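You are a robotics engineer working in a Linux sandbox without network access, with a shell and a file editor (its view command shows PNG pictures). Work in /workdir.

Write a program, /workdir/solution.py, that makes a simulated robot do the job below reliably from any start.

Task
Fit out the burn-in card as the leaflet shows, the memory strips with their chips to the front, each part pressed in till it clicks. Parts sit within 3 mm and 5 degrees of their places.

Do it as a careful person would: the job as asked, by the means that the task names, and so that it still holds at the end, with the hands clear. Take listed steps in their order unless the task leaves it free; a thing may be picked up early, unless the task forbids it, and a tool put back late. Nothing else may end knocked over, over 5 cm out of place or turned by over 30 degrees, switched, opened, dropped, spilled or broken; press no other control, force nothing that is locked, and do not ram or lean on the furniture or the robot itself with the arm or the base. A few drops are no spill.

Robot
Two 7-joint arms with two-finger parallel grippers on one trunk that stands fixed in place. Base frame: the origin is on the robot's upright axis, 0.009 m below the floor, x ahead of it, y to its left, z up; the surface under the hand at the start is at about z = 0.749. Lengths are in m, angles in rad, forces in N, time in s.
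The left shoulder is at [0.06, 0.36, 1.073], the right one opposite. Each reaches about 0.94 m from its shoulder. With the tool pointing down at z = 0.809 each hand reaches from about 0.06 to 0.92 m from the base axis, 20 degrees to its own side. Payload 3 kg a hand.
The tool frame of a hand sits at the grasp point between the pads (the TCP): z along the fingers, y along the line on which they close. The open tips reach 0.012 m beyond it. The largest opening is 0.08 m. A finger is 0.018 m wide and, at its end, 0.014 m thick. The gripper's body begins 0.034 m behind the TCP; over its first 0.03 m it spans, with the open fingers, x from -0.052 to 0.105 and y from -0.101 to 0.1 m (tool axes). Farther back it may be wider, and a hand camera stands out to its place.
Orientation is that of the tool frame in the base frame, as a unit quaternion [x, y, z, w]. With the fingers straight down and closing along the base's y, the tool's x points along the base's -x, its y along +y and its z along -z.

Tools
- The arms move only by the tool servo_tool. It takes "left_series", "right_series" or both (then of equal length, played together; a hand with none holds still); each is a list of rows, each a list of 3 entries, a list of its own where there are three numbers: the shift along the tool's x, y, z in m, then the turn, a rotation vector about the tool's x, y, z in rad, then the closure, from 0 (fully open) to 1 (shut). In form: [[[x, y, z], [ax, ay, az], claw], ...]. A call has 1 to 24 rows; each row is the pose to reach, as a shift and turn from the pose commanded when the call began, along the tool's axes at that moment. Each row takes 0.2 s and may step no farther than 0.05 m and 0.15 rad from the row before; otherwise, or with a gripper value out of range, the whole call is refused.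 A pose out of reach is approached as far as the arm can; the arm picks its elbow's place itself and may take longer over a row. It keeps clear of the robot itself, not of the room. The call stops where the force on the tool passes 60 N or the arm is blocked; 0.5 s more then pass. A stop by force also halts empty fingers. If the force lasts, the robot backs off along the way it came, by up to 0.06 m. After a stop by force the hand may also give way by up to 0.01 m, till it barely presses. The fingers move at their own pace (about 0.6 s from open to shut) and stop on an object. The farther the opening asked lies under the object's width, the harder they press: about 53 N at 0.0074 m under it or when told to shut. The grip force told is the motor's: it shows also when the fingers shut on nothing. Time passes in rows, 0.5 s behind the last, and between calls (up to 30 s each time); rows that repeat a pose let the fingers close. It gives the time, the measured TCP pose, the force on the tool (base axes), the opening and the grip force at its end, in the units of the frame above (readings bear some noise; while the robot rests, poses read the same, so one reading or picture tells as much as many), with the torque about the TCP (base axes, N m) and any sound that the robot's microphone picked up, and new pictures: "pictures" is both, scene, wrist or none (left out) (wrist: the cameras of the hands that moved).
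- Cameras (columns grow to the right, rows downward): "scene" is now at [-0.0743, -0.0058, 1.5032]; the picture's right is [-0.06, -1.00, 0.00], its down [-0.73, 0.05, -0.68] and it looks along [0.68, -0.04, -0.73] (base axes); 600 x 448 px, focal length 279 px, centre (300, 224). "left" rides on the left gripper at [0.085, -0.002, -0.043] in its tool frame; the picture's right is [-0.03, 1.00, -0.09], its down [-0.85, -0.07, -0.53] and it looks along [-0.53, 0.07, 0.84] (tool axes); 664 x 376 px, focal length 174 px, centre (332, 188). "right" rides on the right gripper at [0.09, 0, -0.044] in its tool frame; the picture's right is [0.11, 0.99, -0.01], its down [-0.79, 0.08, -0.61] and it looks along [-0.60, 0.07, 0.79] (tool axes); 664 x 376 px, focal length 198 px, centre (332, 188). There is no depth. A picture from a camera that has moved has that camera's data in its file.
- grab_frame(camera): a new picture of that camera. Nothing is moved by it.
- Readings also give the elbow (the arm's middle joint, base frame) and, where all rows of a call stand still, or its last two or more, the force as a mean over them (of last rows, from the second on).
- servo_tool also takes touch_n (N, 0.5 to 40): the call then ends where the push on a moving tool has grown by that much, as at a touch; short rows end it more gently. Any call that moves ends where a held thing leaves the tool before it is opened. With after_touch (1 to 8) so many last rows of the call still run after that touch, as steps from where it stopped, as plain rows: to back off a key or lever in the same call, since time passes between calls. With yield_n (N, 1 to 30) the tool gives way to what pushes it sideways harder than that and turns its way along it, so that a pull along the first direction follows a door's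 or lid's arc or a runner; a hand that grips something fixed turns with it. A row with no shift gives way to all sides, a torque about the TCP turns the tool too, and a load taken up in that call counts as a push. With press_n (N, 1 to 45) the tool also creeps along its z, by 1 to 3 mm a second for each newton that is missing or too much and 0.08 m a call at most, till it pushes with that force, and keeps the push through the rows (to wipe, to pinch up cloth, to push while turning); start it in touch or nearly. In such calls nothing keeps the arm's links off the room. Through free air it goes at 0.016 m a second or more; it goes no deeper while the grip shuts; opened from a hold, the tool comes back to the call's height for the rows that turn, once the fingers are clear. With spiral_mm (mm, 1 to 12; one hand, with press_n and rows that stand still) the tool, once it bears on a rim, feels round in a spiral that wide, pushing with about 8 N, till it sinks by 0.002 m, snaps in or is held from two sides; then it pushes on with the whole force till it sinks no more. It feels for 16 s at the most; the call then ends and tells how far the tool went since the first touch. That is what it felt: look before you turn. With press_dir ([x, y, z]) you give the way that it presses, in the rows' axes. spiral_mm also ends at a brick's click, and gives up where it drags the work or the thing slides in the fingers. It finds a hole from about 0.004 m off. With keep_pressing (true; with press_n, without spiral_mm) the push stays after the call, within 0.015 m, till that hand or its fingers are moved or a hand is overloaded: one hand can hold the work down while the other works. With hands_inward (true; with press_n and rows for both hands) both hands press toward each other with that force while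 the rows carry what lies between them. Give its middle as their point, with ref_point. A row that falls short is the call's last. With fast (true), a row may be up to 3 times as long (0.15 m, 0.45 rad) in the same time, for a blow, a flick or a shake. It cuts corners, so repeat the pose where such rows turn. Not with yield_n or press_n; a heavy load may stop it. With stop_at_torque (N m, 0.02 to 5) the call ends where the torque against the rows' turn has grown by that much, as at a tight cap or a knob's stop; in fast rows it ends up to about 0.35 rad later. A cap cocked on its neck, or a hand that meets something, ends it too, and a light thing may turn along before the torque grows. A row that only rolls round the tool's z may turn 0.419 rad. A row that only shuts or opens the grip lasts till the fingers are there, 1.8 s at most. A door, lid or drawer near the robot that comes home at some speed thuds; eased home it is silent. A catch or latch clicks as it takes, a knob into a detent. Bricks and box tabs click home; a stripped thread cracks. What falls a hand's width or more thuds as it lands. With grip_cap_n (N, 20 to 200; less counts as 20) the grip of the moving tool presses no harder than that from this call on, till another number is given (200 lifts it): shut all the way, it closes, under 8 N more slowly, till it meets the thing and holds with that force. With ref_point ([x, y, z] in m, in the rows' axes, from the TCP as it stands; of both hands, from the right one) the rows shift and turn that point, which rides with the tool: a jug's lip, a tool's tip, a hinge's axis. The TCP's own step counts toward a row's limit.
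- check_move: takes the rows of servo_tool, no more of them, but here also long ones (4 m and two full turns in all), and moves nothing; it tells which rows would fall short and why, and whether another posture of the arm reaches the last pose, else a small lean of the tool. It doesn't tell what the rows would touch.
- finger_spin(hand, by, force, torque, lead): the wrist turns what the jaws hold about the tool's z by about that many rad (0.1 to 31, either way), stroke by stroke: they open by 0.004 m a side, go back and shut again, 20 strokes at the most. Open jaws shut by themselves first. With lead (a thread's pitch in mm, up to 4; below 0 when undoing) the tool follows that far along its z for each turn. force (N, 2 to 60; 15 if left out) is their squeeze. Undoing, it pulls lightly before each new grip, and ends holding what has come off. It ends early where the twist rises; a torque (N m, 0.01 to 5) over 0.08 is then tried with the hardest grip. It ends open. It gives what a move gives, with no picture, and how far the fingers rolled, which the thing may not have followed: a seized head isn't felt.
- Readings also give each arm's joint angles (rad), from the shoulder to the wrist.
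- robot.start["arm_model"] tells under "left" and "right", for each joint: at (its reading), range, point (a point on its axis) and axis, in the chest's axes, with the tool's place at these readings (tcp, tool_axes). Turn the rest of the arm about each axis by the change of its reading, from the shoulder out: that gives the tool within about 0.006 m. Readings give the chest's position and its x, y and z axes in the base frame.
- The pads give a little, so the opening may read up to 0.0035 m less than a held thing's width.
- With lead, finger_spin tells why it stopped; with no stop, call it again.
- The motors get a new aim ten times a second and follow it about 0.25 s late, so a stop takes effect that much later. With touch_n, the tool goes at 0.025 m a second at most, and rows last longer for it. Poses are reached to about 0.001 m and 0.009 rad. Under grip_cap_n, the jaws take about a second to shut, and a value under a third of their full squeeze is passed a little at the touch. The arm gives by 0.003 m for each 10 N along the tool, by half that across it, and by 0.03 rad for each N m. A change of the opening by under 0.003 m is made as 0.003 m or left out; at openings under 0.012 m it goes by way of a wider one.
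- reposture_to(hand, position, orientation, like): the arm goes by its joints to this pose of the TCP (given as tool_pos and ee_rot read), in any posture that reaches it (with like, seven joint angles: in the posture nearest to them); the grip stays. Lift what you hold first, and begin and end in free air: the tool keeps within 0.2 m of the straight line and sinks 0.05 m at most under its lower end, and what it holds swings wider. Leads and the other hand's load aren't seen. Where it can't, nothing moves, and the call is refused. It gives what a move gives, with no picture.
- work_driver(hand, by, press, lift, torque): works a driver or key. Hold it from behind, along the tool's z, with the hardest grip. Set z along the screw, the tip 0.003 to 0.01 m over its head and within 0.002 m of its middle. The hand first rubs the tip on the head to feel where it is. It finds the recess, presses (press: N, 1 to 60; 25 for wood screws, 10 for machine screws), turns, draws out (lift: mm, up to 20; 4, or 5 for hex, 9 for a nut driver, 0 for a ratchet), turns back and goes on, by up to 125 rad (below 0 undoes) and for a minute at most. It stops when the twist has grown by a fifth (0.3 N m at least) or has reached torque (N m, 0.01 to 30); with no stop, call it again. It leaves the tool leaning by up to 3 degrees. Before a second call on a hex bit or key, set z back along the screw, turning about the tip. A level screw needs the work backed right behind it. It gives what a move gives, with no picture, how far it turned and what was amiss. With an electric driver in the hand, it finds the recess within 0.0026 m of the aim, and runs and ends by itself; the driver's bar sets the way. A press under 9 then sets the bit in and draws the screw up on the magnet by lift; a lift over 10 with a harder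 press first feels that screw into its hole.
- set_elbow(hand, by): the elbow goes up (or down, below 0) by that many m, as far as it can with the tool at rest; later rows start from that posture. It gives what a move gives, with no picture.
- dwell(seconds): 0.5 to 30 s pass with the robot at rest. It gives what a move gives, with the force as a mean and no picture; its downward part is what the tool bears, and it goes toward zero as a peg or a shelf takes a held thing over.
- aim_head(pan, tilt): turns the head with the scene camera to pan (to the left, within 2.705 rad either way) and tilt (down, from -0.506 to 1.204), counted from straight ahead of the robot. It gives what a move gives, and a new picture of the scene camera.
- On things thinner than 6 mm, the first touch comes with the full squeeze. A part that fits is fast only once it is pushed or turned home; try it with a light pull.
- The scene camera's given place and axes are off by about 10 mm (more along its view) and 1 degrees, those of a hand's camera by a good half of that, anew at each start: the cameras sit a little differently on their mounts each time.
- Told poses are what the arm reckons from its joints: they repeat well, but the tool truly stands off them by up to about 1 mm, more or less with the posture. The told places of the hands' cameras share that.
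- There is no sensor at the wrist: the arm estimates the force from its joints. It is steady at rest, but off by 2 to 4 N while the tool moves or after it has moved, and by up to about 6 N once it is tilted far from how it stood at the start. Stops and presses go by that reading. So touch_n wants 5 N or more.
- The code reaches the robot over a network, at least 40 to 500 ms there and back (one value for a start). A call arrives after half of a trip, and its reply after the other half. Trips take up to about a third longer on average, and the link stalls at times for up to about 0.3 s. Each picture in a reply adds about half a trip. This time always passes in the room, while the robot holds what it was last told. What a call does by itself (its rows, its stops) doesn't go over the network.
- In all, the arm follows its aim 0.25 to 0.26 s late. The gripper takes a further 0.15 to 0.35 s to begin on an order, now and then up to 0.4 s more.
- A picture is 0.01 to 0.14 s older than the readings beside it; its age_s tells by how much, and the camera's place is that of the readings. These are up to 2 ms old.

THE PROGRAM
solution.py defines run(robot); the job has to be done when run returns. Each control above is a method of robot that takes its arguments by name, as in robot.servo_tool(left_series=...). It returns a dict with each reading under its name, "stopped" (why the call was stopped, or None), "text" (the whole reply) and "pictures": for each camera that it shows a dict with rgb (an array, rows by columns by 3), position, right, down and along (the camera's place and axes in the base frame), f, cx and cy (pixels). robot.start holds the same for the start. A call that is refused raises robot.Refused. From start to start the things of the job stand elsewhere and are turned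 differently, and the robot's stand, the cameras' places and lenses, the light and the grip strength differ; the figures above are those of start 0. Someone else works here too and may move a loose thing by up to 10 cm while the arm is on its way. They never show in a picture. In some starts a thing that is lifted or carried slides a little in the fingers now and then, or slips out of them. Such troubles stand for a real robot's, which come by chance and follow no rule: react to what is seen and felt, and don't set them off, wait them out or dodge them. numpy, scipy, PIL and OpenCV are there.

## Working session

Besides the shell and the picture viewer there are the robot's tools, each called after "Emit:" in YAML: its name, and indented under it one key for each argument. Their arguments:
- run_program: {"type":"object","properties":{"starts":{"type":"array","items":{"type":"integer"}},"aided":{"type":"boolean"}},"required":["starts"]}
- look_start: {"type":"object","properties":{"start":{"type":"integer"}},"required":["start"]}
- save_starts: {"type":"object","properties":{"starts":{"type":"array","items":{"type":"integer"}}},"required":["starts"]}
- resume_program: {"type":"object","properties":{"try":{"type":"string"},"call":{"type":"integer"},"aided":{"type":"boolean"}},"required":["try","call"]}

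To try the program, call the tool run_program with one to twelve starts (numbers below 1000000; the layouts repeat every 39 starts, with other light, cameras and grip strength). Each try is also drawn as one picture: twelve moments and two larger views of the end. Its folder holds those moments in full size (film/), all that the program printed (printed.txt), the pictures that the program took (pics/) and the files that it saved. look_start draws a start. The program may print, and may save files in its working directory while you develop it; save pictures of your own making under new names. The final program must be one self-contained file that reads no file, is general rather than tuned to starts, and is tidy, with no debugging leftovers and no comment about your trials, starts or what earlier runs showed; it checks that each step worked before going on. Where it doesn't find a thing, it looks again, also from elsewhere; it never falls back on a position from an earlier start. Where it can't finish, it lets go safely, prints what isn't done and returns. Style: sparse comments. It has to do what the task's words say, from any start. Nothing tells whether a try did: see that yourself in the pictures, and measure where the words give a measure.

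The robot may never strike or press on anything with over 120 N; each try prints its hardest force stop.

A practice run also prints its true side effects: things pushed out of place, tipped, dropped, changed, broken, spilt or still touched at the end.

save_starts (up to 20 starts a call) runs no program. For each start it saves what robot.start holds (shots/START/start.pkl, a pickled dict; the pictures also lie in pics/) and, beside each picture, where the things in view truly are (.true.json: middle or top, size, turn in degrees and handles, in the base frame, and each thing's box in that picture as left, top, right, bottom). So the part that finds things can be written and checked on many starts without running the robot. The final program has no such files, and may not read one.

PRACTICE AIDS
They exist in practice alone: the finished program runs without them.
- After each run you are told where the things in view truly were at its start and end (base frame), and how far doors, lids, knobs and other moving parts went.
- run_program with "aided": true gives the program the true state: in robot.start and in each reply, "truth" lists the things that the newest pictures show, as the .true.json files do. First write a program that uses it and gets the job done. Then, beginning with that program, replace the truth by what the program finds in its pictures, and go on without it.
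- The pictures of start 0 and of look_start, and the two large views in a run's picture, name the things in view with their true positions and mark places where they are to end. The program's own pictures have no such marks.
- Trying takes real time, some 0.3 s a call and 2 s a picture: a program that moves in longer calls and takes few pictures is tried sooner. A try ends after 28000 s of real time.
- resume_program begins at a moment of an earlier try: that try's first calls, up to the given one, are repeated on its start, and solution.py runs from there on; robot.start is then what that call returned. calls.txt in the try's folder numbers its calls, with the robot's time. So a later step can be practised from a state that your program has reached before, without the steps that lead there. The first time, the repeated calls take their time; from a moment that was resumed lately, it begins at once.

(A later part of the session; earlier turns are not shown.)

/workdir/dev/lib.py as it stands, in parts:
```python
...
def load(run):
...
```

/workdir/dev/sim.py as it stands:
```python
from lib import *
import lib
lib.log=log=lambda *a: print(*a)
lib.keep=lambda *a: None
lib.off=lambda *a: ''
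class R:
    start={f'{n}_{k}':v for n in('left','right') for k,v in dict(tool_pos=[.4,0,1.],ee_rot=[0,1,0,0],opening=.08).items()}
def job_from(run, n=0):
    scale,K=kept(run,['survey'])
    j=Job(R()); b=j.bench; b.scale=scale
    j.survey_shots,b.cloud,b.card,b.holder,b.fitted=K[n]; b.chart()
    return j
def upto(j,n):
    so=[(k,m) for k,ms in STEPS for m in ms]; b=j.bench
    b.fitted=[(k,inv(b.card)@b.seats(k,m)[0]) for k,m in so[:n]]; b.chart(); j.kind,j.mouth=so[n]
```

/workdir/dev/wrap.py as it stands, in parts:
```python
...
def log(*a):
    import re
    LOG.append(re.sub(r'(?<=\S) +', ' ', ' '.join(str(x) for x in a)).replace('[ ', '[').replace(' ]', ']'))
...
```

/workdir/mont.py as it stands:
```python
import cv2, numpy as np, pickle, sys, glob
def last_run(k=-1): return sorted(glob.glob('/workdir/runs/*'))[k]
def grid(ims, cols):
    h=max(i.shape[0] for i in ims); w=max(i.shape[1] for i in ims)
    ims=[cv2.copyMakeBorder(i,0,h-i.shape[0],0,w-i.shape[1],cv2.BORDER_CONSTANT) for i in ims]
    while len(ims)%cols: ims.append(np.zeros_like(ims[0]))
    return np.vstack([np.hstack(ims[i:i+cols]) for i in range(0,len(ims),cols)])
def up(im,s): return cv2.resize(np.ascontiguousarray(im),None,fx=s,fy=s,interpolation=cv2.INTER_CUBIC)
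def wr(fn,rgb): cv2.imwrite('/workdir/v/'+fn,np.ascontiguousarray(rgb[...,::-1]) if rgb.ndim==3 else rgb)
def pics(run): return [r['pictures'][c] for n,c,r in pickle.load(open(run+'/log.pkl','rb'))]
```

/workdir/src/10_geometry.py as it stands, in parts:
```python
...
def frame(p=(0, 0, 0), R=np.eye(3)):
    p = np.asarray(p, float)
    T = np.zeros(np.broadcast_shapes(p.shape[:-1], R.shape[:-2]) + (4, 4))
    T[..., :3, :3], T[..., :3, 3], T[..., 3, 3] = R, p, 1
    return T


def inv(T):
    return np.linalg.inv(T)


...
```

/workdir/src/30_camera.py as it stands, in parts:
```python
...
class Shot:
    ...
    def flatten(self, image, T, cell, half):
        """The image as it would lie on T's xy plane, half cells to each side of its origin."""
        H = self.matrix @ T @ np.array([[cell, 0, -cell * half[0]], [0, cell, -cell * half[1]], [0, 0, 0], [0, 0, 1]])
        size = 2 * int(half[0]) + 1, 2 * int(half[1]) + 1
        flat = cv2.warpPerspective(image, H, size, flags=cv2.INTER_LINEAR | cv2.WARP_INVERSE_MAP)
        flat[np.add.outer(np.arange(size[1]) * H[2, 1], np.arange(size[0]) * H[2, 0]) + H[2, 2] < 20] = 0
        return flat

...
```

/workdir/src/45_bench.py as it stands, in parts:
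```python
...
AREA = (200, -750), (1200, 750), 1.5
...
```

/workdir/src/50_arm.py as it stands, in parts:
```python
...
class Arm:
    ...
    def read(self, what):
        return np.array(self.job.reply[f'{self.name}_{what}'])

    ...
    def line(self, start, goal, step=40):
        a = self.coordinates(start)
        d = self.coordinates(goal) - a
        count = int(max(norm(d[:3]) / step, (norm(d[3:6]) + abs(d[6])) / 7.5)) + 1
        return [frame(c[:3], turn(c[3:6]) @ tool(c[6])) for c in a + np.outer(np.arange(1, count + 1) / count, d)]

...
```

```bash
cd /workdir; cat > dev/tr.sh <<'E'
# usage: tr.sh start [before]
r=$(ls -d /workdir/runs/*_start$1 | tail -1); echo "== $r"
grep -n -v "push\|heard\|track\|^leads\|^holder\|fitted off" $r/log.txt | grep -B${2:-5} "TROUBLE\|CRASH" | cut -c1-${3:-170}
E
sh dev/tr.sh 0; sh dev/tr.sh 1; sh dev/tr.sh 3 3 260 | head -8
```

```text
== /workdir/runs/018_start0
174:link (77, -36, 9.5) t 1494.5
176:  locate [615.3 -139.58 760.06] 0.77 off [-0.6 -0.5 -0.1] yaw -0 tilt 90/90
177:  pick right 9.2 w 29 tilt 20 grip [0. -11.89 -0.07] off [-0.6 -0.5 -0.1] yaw -0 tilt 90/90
178:  confirm [0.29 0.7 -0.03 0.18] 0.76
179:  down False 8.3 [0.1 -1.2 2.1]
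180:TROUBLE something is in the way of the fingers
--
184:  confirm [0.36 0.17 -0.01 -0.09] 0.85
185:  down False 0.0 [0.6 -0.9 -0.8]
186:  closed 29.0 27.7 52.9 [0.5 -0.8 -0.5]
187:  held right [0.3 0.1 -0.5 -0.3 -0.4 0.5] 0.83 [-0.6 -0. -0.1] off [-0.1 -0. 0.] yaw -0 tilt 17/17
188:  seat cost [inf inf]
189:TROUBLE it can't be fitted as it is held
== /workdir/runs/018_start1
108:  confirm [-0.21 0.17 -0.02 -0.11] 0.74
109:  down True -3.0 [-1.2 1.5 1.6]
110:  closed 18.0 17.5 34.8 [0. 0.8 -0.8]
111:  held left [-0.3 0.2 -1.2 0.5 4.7 0.4] 0.85 [0.1 0. -0.1] off [-0.9 0.1 0.6] yaw 1 tilt 152/151
112:  seat cost [inf inf]
113:TROUBLE it can't be fitted as it is held
--
209:link (77, -64, 9.5) t 1886.2
210:  locate [803.52 -5.03 740.41] 0.88 off [-0.7 -0.3 0.6] yaw 0 tilt 90/90
211:  no way 0 []
212:  locate [857.95 68.21 762.93] 0.29 off [-57.8 -74.4 -24.] yaw 46 tilt 90/116
213:  locate [850.15 237.48 782.32] 0.32 off [-49.1 -243.2 -39.6] yaw 57 tilt 90/69
214:TROUBLE it wasn't found where a hand can take it
215:link (77, -64, 9.5) t 1989.2
218:  locate [803.35 -5.18 740.56] 0.83 off [-0.5 -0.2 0.4] yaw -0 tilt 90/90
219:  no way 0 []
220:  locate [853.14 69.28 766.84] 0.39 off [-54.1 -75.7 -26.4] yaw 13 tilt 90/97
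221:  locate [849.81 236.2 782.24] 0.27 off [-48.8 -241.8 -39.9] yaw 43 tilt 90/74
222:TROUBLE it wasn't found where a hand can take it
223:link (77, -64, 9.5) t 2180.3
226:  locate [803.42 -5.09 740.22] 0.87 off [-0.6 -0.3 0.8] yaw -0 tilt 90/90
227:  no way 0 []
228:  locate [846.69 235.37 773.08] 0.35 off [-44.9 -240.9 -33.4] yaw -75 tilt 90/106
229:TROUBLE it wasn't found where a hand can take it
230:link (77, -64, 9.5) t 2345.5
233:  locate [803.54 -4.94 740.51] 0.82 off [-0.8 -0.4 0.5] yaw -0 tilt 90/90
234:  no way 0 []
235:  locate [850.47 237.82 770.08] 0.33 off [-48. -243.2 -29.7] yaw 23 tilt 90/98
236:  locate [856.68 71.17 764.76] 0.34 off [-55.8 -85.7 -24.4] yaw -56 tilt 90/98
237:TROUBLE it wasn't found where a hand can take it
== /workdir/runs/018_start3
6:! right [400. -480. 1020.] None ['right hand out of reach, approached as far as the arm can: row 2 (row 2: joint 7 at its end (1 is at the shoulder); short by 0.037 m and 0.087 rad)']
7:! right [514. -117. 889.] None ['right hand out of reach, approached as far as the arm can: row 19 (row 19: joint 7 at its end (1 is at the shoulder); short by 0.011 m and 0.157 rad)']
8:! right [512. -123. 891.] None ['right hand out of reach, approached as far as the arm can: row 2 (row 2: joint 7 at its end (1 is at the shoulder); short by 0.002 m and 0.122 rad)']
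9:TROUBLE the arm was held up
--
19:! right [400. -480. 1020.] None ['right hand out of reach, approached as far as the arm can: row 2 (row 2: joint 7 at its end (1 is at the shoulder); short by 0.037 m and 0.087 rad)']
20:! right [514. -117. 889.] None ['right hand out of reach, approached as far as the arm can: row 19 (row 19: joint 7 at its end (1 is at the shoulder); short by 0.01 m and 0.157 rad)']
```

```bash
cd /workdir && head -7 runs/018_start3/log.txt | cut -c1-230; sh dev/tr.sh 2 3 150 | grep -v "locate.* 0\.[0-3]. off"; cat > dev/map.py <<'E'
from sim import *
def draw(j,x=(330,980),y=(-480,480),z=1.5):
    b=j.bench; H=np.maximum(b.seen.heights,b.exact.heights)-b.table
    (i0,i1),(k0,k1)=[((np.array(v)-l)/1.5).astype(int) for v,l in zip((x,y),AREA[0])]
    H=H[i0:i1,k0:k1][::-1,::-1]
    im=cv2.applyColorMap(np.clip(np.sqrt(np.maximum(H,0)/200)*255,0,255).astype(np.uint8),cv2.COLORMAP_TURBO)[...,::-1]
    return cv2.resize(im,None,fx=z,fy=z,interpolation=cv2.INTER_NEAREST)
if __name__=='__main__':
    wr('a.png',grid([draw(job_from(int(s),-1),z=1.2) for s in sys.argv[1:]],2))
E
cd dev && python3 map.py 1 2
```

```text
None None t 0.0
card like 0.72
! right [536. -48. 864.] None ['right hand out of reach, approached as far as the arm can: row 4 (row 4: joint 7 at its end (1 is at the shoulder); short by 0.001 m and 0.052 rad)']
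! right [542. -35. 866.] None ['right hand out of reach, approached as far as the arm can: row 2 (row 2: joint 7 at its end (1 is at the shoulder); short by 0.0 m and 0.122 rad)']
! right [400. -480. 1020.] None ['right hand out of reach, approached as far as the arm can: row 2 (row 2: joint 7 at its end (1 is at the shoulder); short by 0.037 m and 0.087 rad)']
! right [400. -480. 1020.] None ['right hand out of reach, approached as far as the arm can: row 2 (row 2: joint 7 at its end (1 is at the shoulder); short by 0.037 m and 0.087 rad)']
! right [514. -117. 889.] None ['right hand out of reach, approached as far as the arm can: row 19 (row 19: joint 7 at its end (1 is at the shoulder); short by 0.011 m and 0.157 rad)']
== /workdir/runs/018_start2
12:  closed 2.3 2.2 26.9 [0.3 1.2 1.9]
13:  held right [-0.2 0.7 -3.2 0.4 -3.2 -179.9] 0.83 [0.6 0.5 1.3] off [-0.2 1.2 -1.] yaw 0 tilt 70/70
14:  seat cost [inf]
15:TROUBLE it can't be fitted as it is held
--
82:  no way 0 []
85:TROUBLE it wasn't found where a hand can take it
--
90:  no way 0 []
93:TROUBLE it wasn't found where a hand can take it
--
98:  no way 0 []
101:TROUBLE it wasn't found where a hand can take it
--
106:  no way 0 []
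109:TROUBLE it wasn't found where a hand can take it
--
145:fuse (83, -5, 7.8) t 1761.4
147:  locate [815.88 -122.61 742.68] 0.41 off [-96. 3.5 13.1] yaw 30 tilt 0/136
148:TROUBLE it wasn't found where a hand can take it
--
159:  handover 3.4 w 17 [0. 2.22 12.61] [0. -0.17 -0.98]
160:  closed 17.2 16.7 26.2 [-0.4 0.2 1.6]
162:! left [480. 216. 847.] stopped in row 4 (right hand): the held thing left the tool; the commanded pose is now the measured one []
163:TROUBLE the arm was held up
--
210:  down False 0.0 [-1.1 2.2 1.7]
211:  closed 25.4 24.6 26.8 [-1. 2.2 1.7]
213:! right [480. 0. 861.] stopped in row 9 (right hand): the held thing left the tool; the commanded pose is now the measured one []
214:TROUBLE it slipped out of the fingers
215:flash (-26, -52, 7.3) t 2473.8
220:TROUBLE it wasn't found where a hand can take it
--
227:TROUBLE it wasn't found where a hand can take it
228:flash (-26, -52, 7.3) t 2778.8
233:TROUBLE it wasn't found where a hand can take it
--
257:  down True -3.0 [-1. 2.2 4.3]
258:  closed 27.3 26.2 27.6 [-0.4 2.9 0.9]
260:! right [482. 1. 863.] stopped in row 9 (right hand): the held thing left the tool; the commanded pose is now the measured one []
261:TROUBLE it slipped out of the fingers
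--
268:  down True 0.5 [-0.2 2.5 1.3]
269:  closed 27.3 26.4 27.5 [-1. 2.6 0.6]
271:! right [476. 0. 860.] stopped in row 5 (right hand): the held thing left the tool; the commanded pose is now the measured one []
272:TROUBLE it slipped out of the fingers
--
285:  held left [-0.6 -0.1 -0.8 -0.1 -0.5 -0.4] 0.81 [-0.5 0. -0.] off [-0.5 -1.2 -0.2] yaw -0 tilt 70/71
286:  seat cost [1.98 inf]
287:check 5 [686. 55. -7.] left hand would fall short: row 4, 5 (row 4: joint 1, 2 at its end (1 is at the shoulder); short by 0.049 m and 0.262 rad; 
288:TROUBLE it found no way there; nothing moved
289:link (77, -36, 9.5) t 3605.1
291:! left [480. -2. 791.] stopped in row 4 (left hand): the held thing left the tool; the commanded pose is now the measured one []
292:TROUBLE it slipped out of the fingers
--
303:  handover 2.5 w 9 [0. 0. 5.5] [0. 0. -1.]
304:  closed 8.5 7.9 26.6 [1. -1.4 0.8]
306:! right [481. 0. 861.] stopped in row 9 (right hand): the held thing left the tool; the commanded pose is now the measured one []
307:TROUBLE it slipped out of the fingers
--
318:  handover 1.2 w 9 [0. 0. 8.] [0. 0. -1.]
319:  closed 8.5 7.9 27.1 [-0.2 -0.9 -1.4]
321:! right [480. -0. 943.] stopped in row 10 (right hand): the held thing left the tool; the commanded pose is now the measured one []
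322:TROUBLE it slipped out of the fingers
--
329:  down True 0.1 [1.5 0.2 0.2]
330:  closed 27.3 26.2 26.7 [1.3 0.4 -0.9]
332:! left [479. -1. 864.] stopped in row 9 (left hand): the held thing left the tool; the commanded pose is now the measured one []
333:TROUBLE it slipped out of the fingers
```

View /workdir/v/a.png

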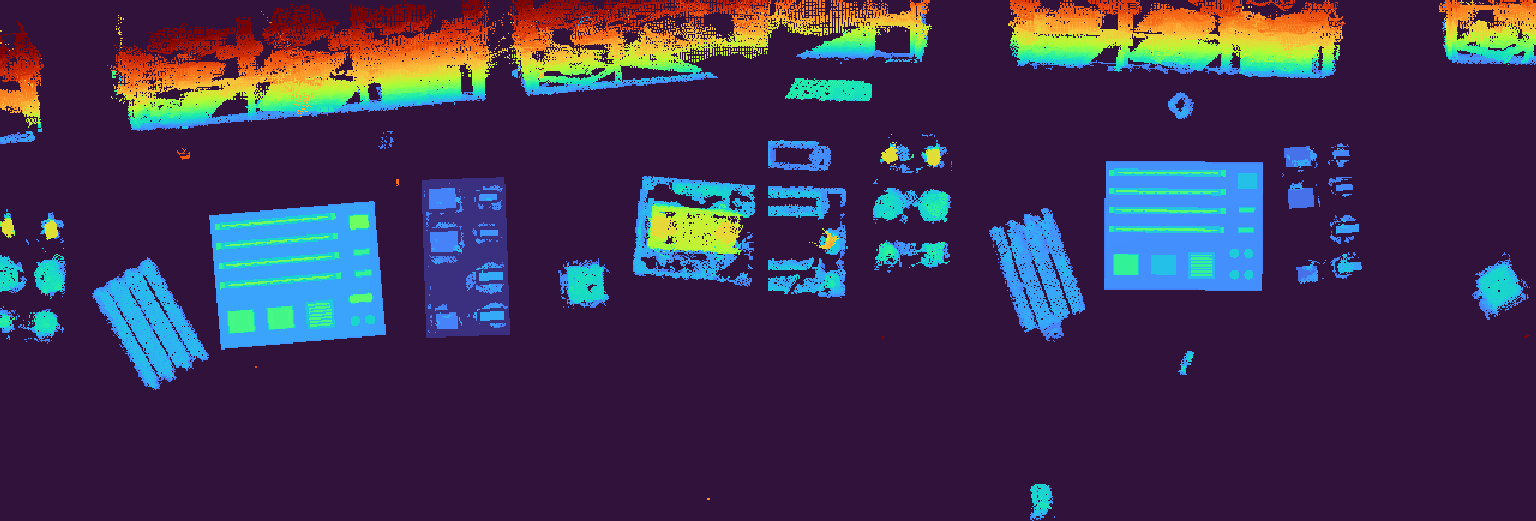

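```bash
cd /workdir && cat > dev/t.py <<'E'
from lib import *
r='/workdir/runs/018_start2'
Q=pickle.load(open(r+'/q.pkl','rb')); L=open(r+'/log.txt').read().split('\n')
calls=[l.split() for l in open(r+'/calls.txt')]
files = sorted((f for f in glob.glob(r + '/pics/*.png') if not os.path.basename(f).startswith('000_')), key=lambda f: int(os.path.basename(f).split('_')[0]))
ims=[]
for n,l in enumerate(L):
    if 'left the tool' in l:
        i=max(k for k,q in enumerate(Q) if q[1]<=n); a=3 if '(right hand)' in l else 4
        print(n+1,[(round(q[2]),round(float(q[a][17]*1000),1)) for q in Q[i-6:i+2]])
        m=sum(c[-1]=='grab_frame' for c in calls[:Q[i][0]])
        for f in files[m-3:m]: ims.append(cv2.imread(f)[0:200,200:460,::-1])
wr('a.png',grid(ims,6))
E
cd dev && python3 t.py; sed -n '13,16p;150,166p' ../runs/018_start2/log.txt | cut -c1-150;  grep -c push ../runs/018_start2/log.txt;  grep "pressed\|fingertips\|held " ../runs/018_start2/log.txt | grep -v '^!' | cut -c1-62
```

```text
162 [(2029, 16.7), (2031, 16.7), (2034, 16.7), (2036, 16.7), (2039, 16.7), (2041, 16.7), (2043, 0.0), (2048, 0.0)]
213 [(2457, 24.6), (2462, 24.6), (2464, 24.6), (2466, 24.6), (2468, 24.6), (2472, 24.6), (2474, 0.0), (2479, 0.0)]
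260 [(3168, 26.0), (3174, 26.0), (3176, 26.0), (3177, 26.0), (3180, 26.0), (3183, 26.0), (3186, 0.0), (3190, 0.0)]
271 [(3342, 26.4), (3344, 26.4), (3350, 26.4), (3352, 26.4), (3354, 26.4), (3356, 26.4), (3358, 0.0), (3362, 0.0)]
291 [(3593, 7.7), (3596, 7.7), (3598, 7.7), (3604, 7.7), (3605, 7.7), (3611, 7.7), (3612, 0.0), (3614, 0.0)]
306 [(3810, 7.7), (3816, 7.7), (3817, 7.7), (3819, 7.7), (3822, 7.7), (3825, 7.7), (3827, 0.0), (3833, 0.0)]
321 [(4014, 7.9), (4016, 7.9), (4017, 7.9), (4018, 7.9), (4023, 7.9), (4025, 7.9), (4028, 0.0), (4033, 0.0)]
332 [(4169, 26.2), (4171, 26.2), (4177, 26.2), (4182, 26.4), (4187, 26.2), (4189, 26.2), (4191, 0.0), (4197, 0.0)]
  held right [-0.2 0.7 -3.2 0.4 -3.2 -179.9] 0.83 [0.6 0.5 1.3] off [-0.2 1.2 -1.] yaw 0 tilt 70/70
  seat cost [inf]
TROUBLE it can't be fitted as it is held
strip (-22, 70, 8.1) t 284.8
holder [714.19 -213.04 734.12] 0.44 22
leads [([536.0, -55.0], 0.68), ([853.0, -41.0], 0.27), ([812.0, -134.0], 0.38), ([723.0, 258.0], 0.29), ([653.0, -208.0], 0.48)]
  locate [535.58 -55.53 737.61] 0.73 off [-0.7 -0.2 -0.9] yaw -2 tilt 87/77
  pick left 8.2 w 17 tilt 7 grip [0. -10.94 -6.66] off [-0.7 -0.2 -0.9] yaw -2 tilt 87/77
  confirm [-1.14 -0.19 0.03 -0.18] 0.54
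  down True 0.7 [-0.3 -0.6 1.3]
  closed 17.2 15.8 26.9 [-0.5 -0.4 0.5]
  held left [-0.3 0.1 0.4 -0.2 8.3 1.6] 0.71 [-0.7 0. -0.] off [0.4 -0.4 -0.4] yaw -0 tilt 18/18
  seat cost [inf inf]
  handover 3.4 w 17 [0. 2.22 12.61] [0. -0.17 -0.98]
  closed 17.2 16.7 26.2 [-0.4 0.2 1.6]
  heard thud
! left [480. 216. 847.] stopped in row 4 (right hand): the held thing left the tool; the commanded pose is now the measured one []
TROUBLE the arm was held up
fuse (83, -5, 7.8) t 2042.8
holder [715.12 -212.95 735.57] 0.5 22
leads [([426.0, 6.0], 0.68), ([852.0, -39.0], 0.28), ([656.0, -207.0], 0.45), ([812.0, -132.0], 0.41), ([720.0, 265.0], 0.27)]
19
  held right [-0.2 0.7 -3.2 0.4 -3.2 -179.9] 0.83 [0.6 0.5 1.3
  held left [-1.1 0.3 0.2 -1.2 -0.2 -0.4] 0.74 [-0.8 0.2 -0.4]
  held right [1.4 -0.6 -0.6 0.7 0.2 -0.1] 0.86 [0.3 0.4 1.] of
  pressed True [-0.5 -0.1 0.8 -0.2 -0.2 -0.]
  held left [0.3 0.7 -0.3 -1. 0.2 -0.2] 0.89 [0. -0.2 0.4] off
  pressed True [0.3 0.3 0.4 -0.3 0.3 0.1]
  held left [-0.3 0.7 -0.4 -0.9 0. -0.2] 0.9 [0.3 -0. 0.1] off
  pressed True [0.2 -0. 0.6 0. 0.4 0.1]
  held left [1. 0.6 -0.7 -0.7 -0.3 -0.2] 0.88 [0.1 -0.1 0.3] o
  pressed True [-0.4 0.2 0.7 -0.1 -0.1 -0.1]
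  held left [-2.3 -0.1 -0.1 0.2 -1.6 0.1] 0.75 [-0.5 0. -0.1] 
  held right [-0.9 0.4 -0.1 1. -1.9 -2.3] 0.57 [0. 0. 0.1] off
  held right [-0.7 -0.1 2.9 -0.4 -1.4 0.7] 0.62 [0.6 0.1 0.1] 
  pressed True [-0.3 -0. 0.1 0.2 -0. -0.]
  held left [-0.3 0.1 0.4 -0.2 8.3 1.6] 0.71 [-0.7 0. -0.] off
TROUBLE the arm was held up
  held left [0.6 0.1 -0.3 0.4 -2.7 -0.3] 0.73 [0.5 -0.1 0.1] o
  held right [-1.8 -0.1 0.4 -0.5 -5.6 0.6] 0.64 [0.8 0.1 0.2] 
  pressed True [-0.2 0.3 -0.5 -0.1 0.1 -0.2]
  held right [0.7 0.1 -0.9 1.4 -0.2 -0.1] 0.64 [0.7 0.6 1.4] o
  pressed True [-0.2 0.5 0.7 0.2 -0.8 -0.]
  held left [-0.9 -0.6 0.6 -0.1 -1.4 -0.3] 0.56 [0. -0.1 0.3] 
  pressed True [-0.8 -0.2 0.3 -0.3 -0.3 -0.1]
  held right [0.8 -0.2 -0.3 -0.7 0.2 -0.2] 0.73 [0.5 0.1 0.2] 
  held left [-0.6 -0.1 -0.8 -0.1 -0.5 -0.4] 0.81 [-0.5 0. -0.]
  held left [0.3 -0. -0.5 0.1 -0.7 0.4] 0.77 [-1.3 0.1 -0.2] o
  held left [1. -0. -1.4 0.5 0.4 0.1] 0.75 [-0.7 -0. 0.] off [
  held right [1. -0. -0.6 -0.2 -1.7 -0.1] 0.73 [0.7 -0. 0.] of
  held left [-2. 1.3 -2. -1. -1.7 1.1] 0.5 [-0.1 0.1 -0.2] off
  pressed True [1.4 -2.4 1.3 -0.1 0. -0.3]
```

View /workdir/v/a.png

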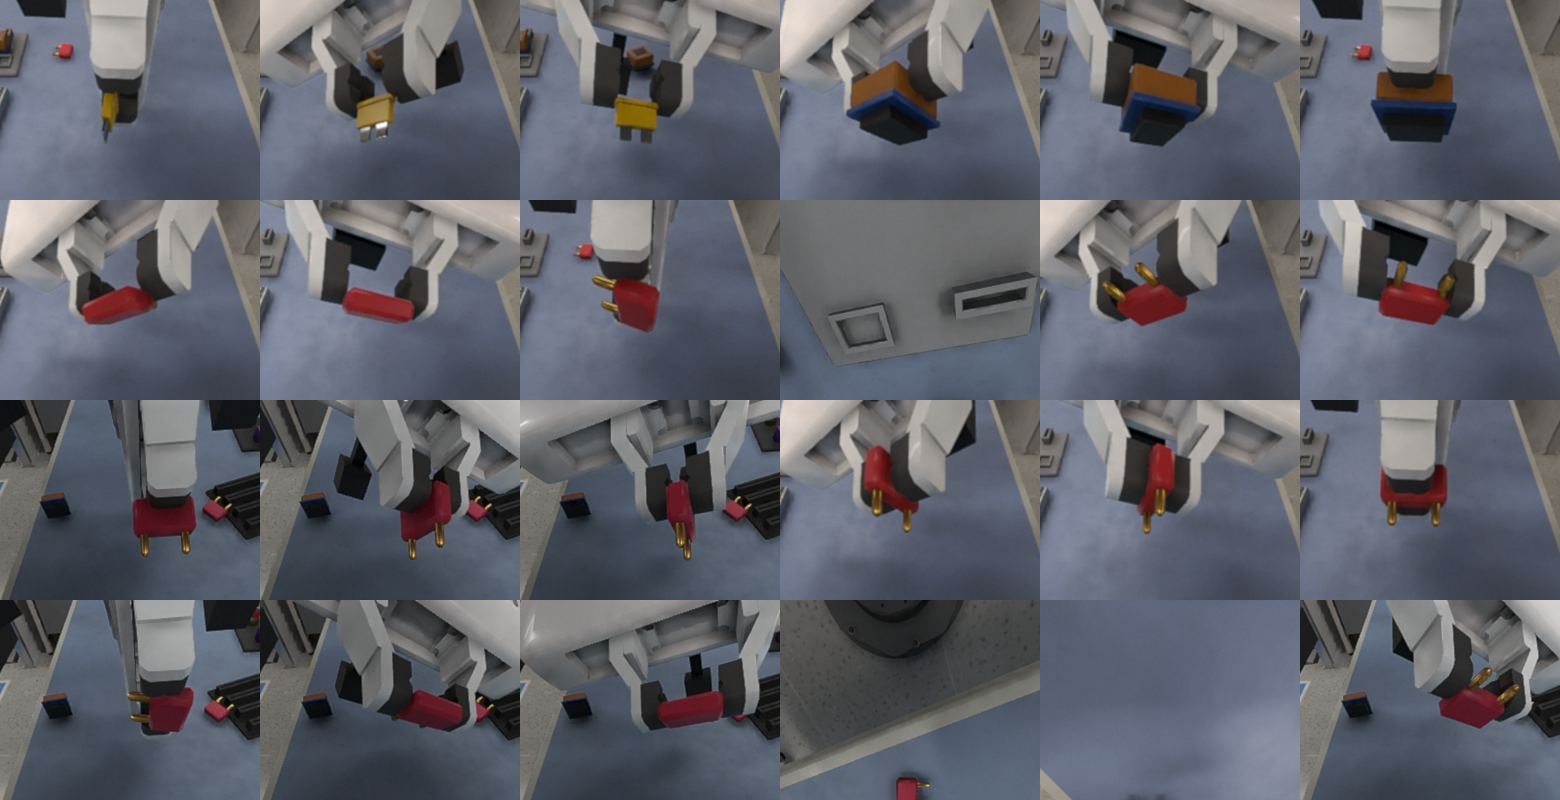

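```bash
cd /workdir && sed -n '2,11p;215,219p' runs/018_start2/log.txt | cut -c1-150; sed -n '250,345p' runs/018_start2/log.txt | grep "locate" | cut -c1-100; cat > dev/t.py <<'E'
from lib import *
ims=[]
for st in (0,1,2,3,6,9,10,12,14,15,17,18):
    d=load(st); S=[s for s in d['shots'] if not isinstance(s.tag,tuple)]
    tot=0;W=1e-6
    for s in S:
        v,u=np.indices(s.open.shape); w=(np.maximum(-np.dstack([u,v,s.open])@inv(s.matrix[:,:3])[2],0)*200/(s.eye[2]-d['table']))**6*s.open
        f=s.flatten(np.dstack([s.rgb,w]).astype(np.float32),frame([600,0,d['table']],np.array([[0,-1,0],[-1,0,0],[0,0,-1.]])),3,(150,130))
        tot=tot+f[...,:3]*f[...,3:]; W=W+f[...,3:]
    im=(255*(tot/W/255)**.7).astype(np.uint8).copy()
    for x in (300,400,500): cv2.line(im,(145,130+(600-x)//3),(155,130+(600-x)//3),(255,0,0))
    cv2.putText(im,str(st),(5,20),0,.7,(255,0,0),2); ims.append(im)
wr('a.png',grid(ims,4))
E
cd dev && python3 t.py
```

```text
card like 0.68
cal right 10 [697.87 -39.93 748.11] 0.946 0.62 [-6.21 -0.01 -5.65 0.02 -0.18 0.37]
check 7 [686. 69. 112.] left hand would fall short: row 6, 7 (row 6: joint 1 at its end (1 is at the shoulder); short by 0.018 m and 0.035 rad; no cle
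cal left 10 [696.82 -41.29 748.54] 0.946 0.53 [2.66 4.54 -2.41 0.12 -0.57 -0.62]
strip (-22, 70, 8.1) t 115.5
holder [708.25 -212.76 734.79] 0.26 22
holder [716.66 301.73 735.13] 0.24 22
  pick right 2.3 w 2 tilt 0 grip [0. 0. 8.] off [-0.6 1.6 2.2] yaw 179 tilt 3/0
  confirm [-0.47 -0.47 0.05 -0.49] 0.32
  down False 0.0 [0. 0.8 2.]
flash (-26, -52, 7.3) t 2473.8
holder [715.15 -212.54 735.34] 0.53 22
leads [([850.0, -32.0], 0.26), ([912.0, -61.0], 0.35), ([922.0, 90.0], 0.28), ([617.0, -437.0], 0.42), ([825.0, -125.0], 0.18)]
  locate [615.24 -434.37 750.14] 0.28 off [33.8 466.4 12.5] yaw -31 tilt 0/0
  locate [908.94 -59.14 761.72] 0.34 off [-262.6 88.8 -2.9] yaw -25 tilt 0/93
  locate [825.49 -129.36 739.04] 0.79 off [-0.7 -0.1 -0.] yaw 0 tilt 90/90
  locate [562.87 -227.41 738.6] 0.84 off [-0.4 -0.3 0.4] yaw 0 tilt 90/90
  locate [384.82 101. 738.86] 0.68 off [-0.8 -1. 0.1] yaw 1 tilt 90/90
  locate [717.07 270.17 766.56] 0.75 off [-0.1 0.8 0.9] yaw 0 tilt 180/180
  locate [404.21 9.97 738.31] 0.74 off [0.5 -0.5 0.7] yaw -1 tilt 90/90
  locate [364.11 -58.56 738.89] 0.89 off [-0.9 0.4 0.1] yaw -1 tilt 90/90
  locate [526.13 -43.59 742.43] 0.73 off [37.9 165.6 -3.9] yaw -30 tilt 111/180
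```

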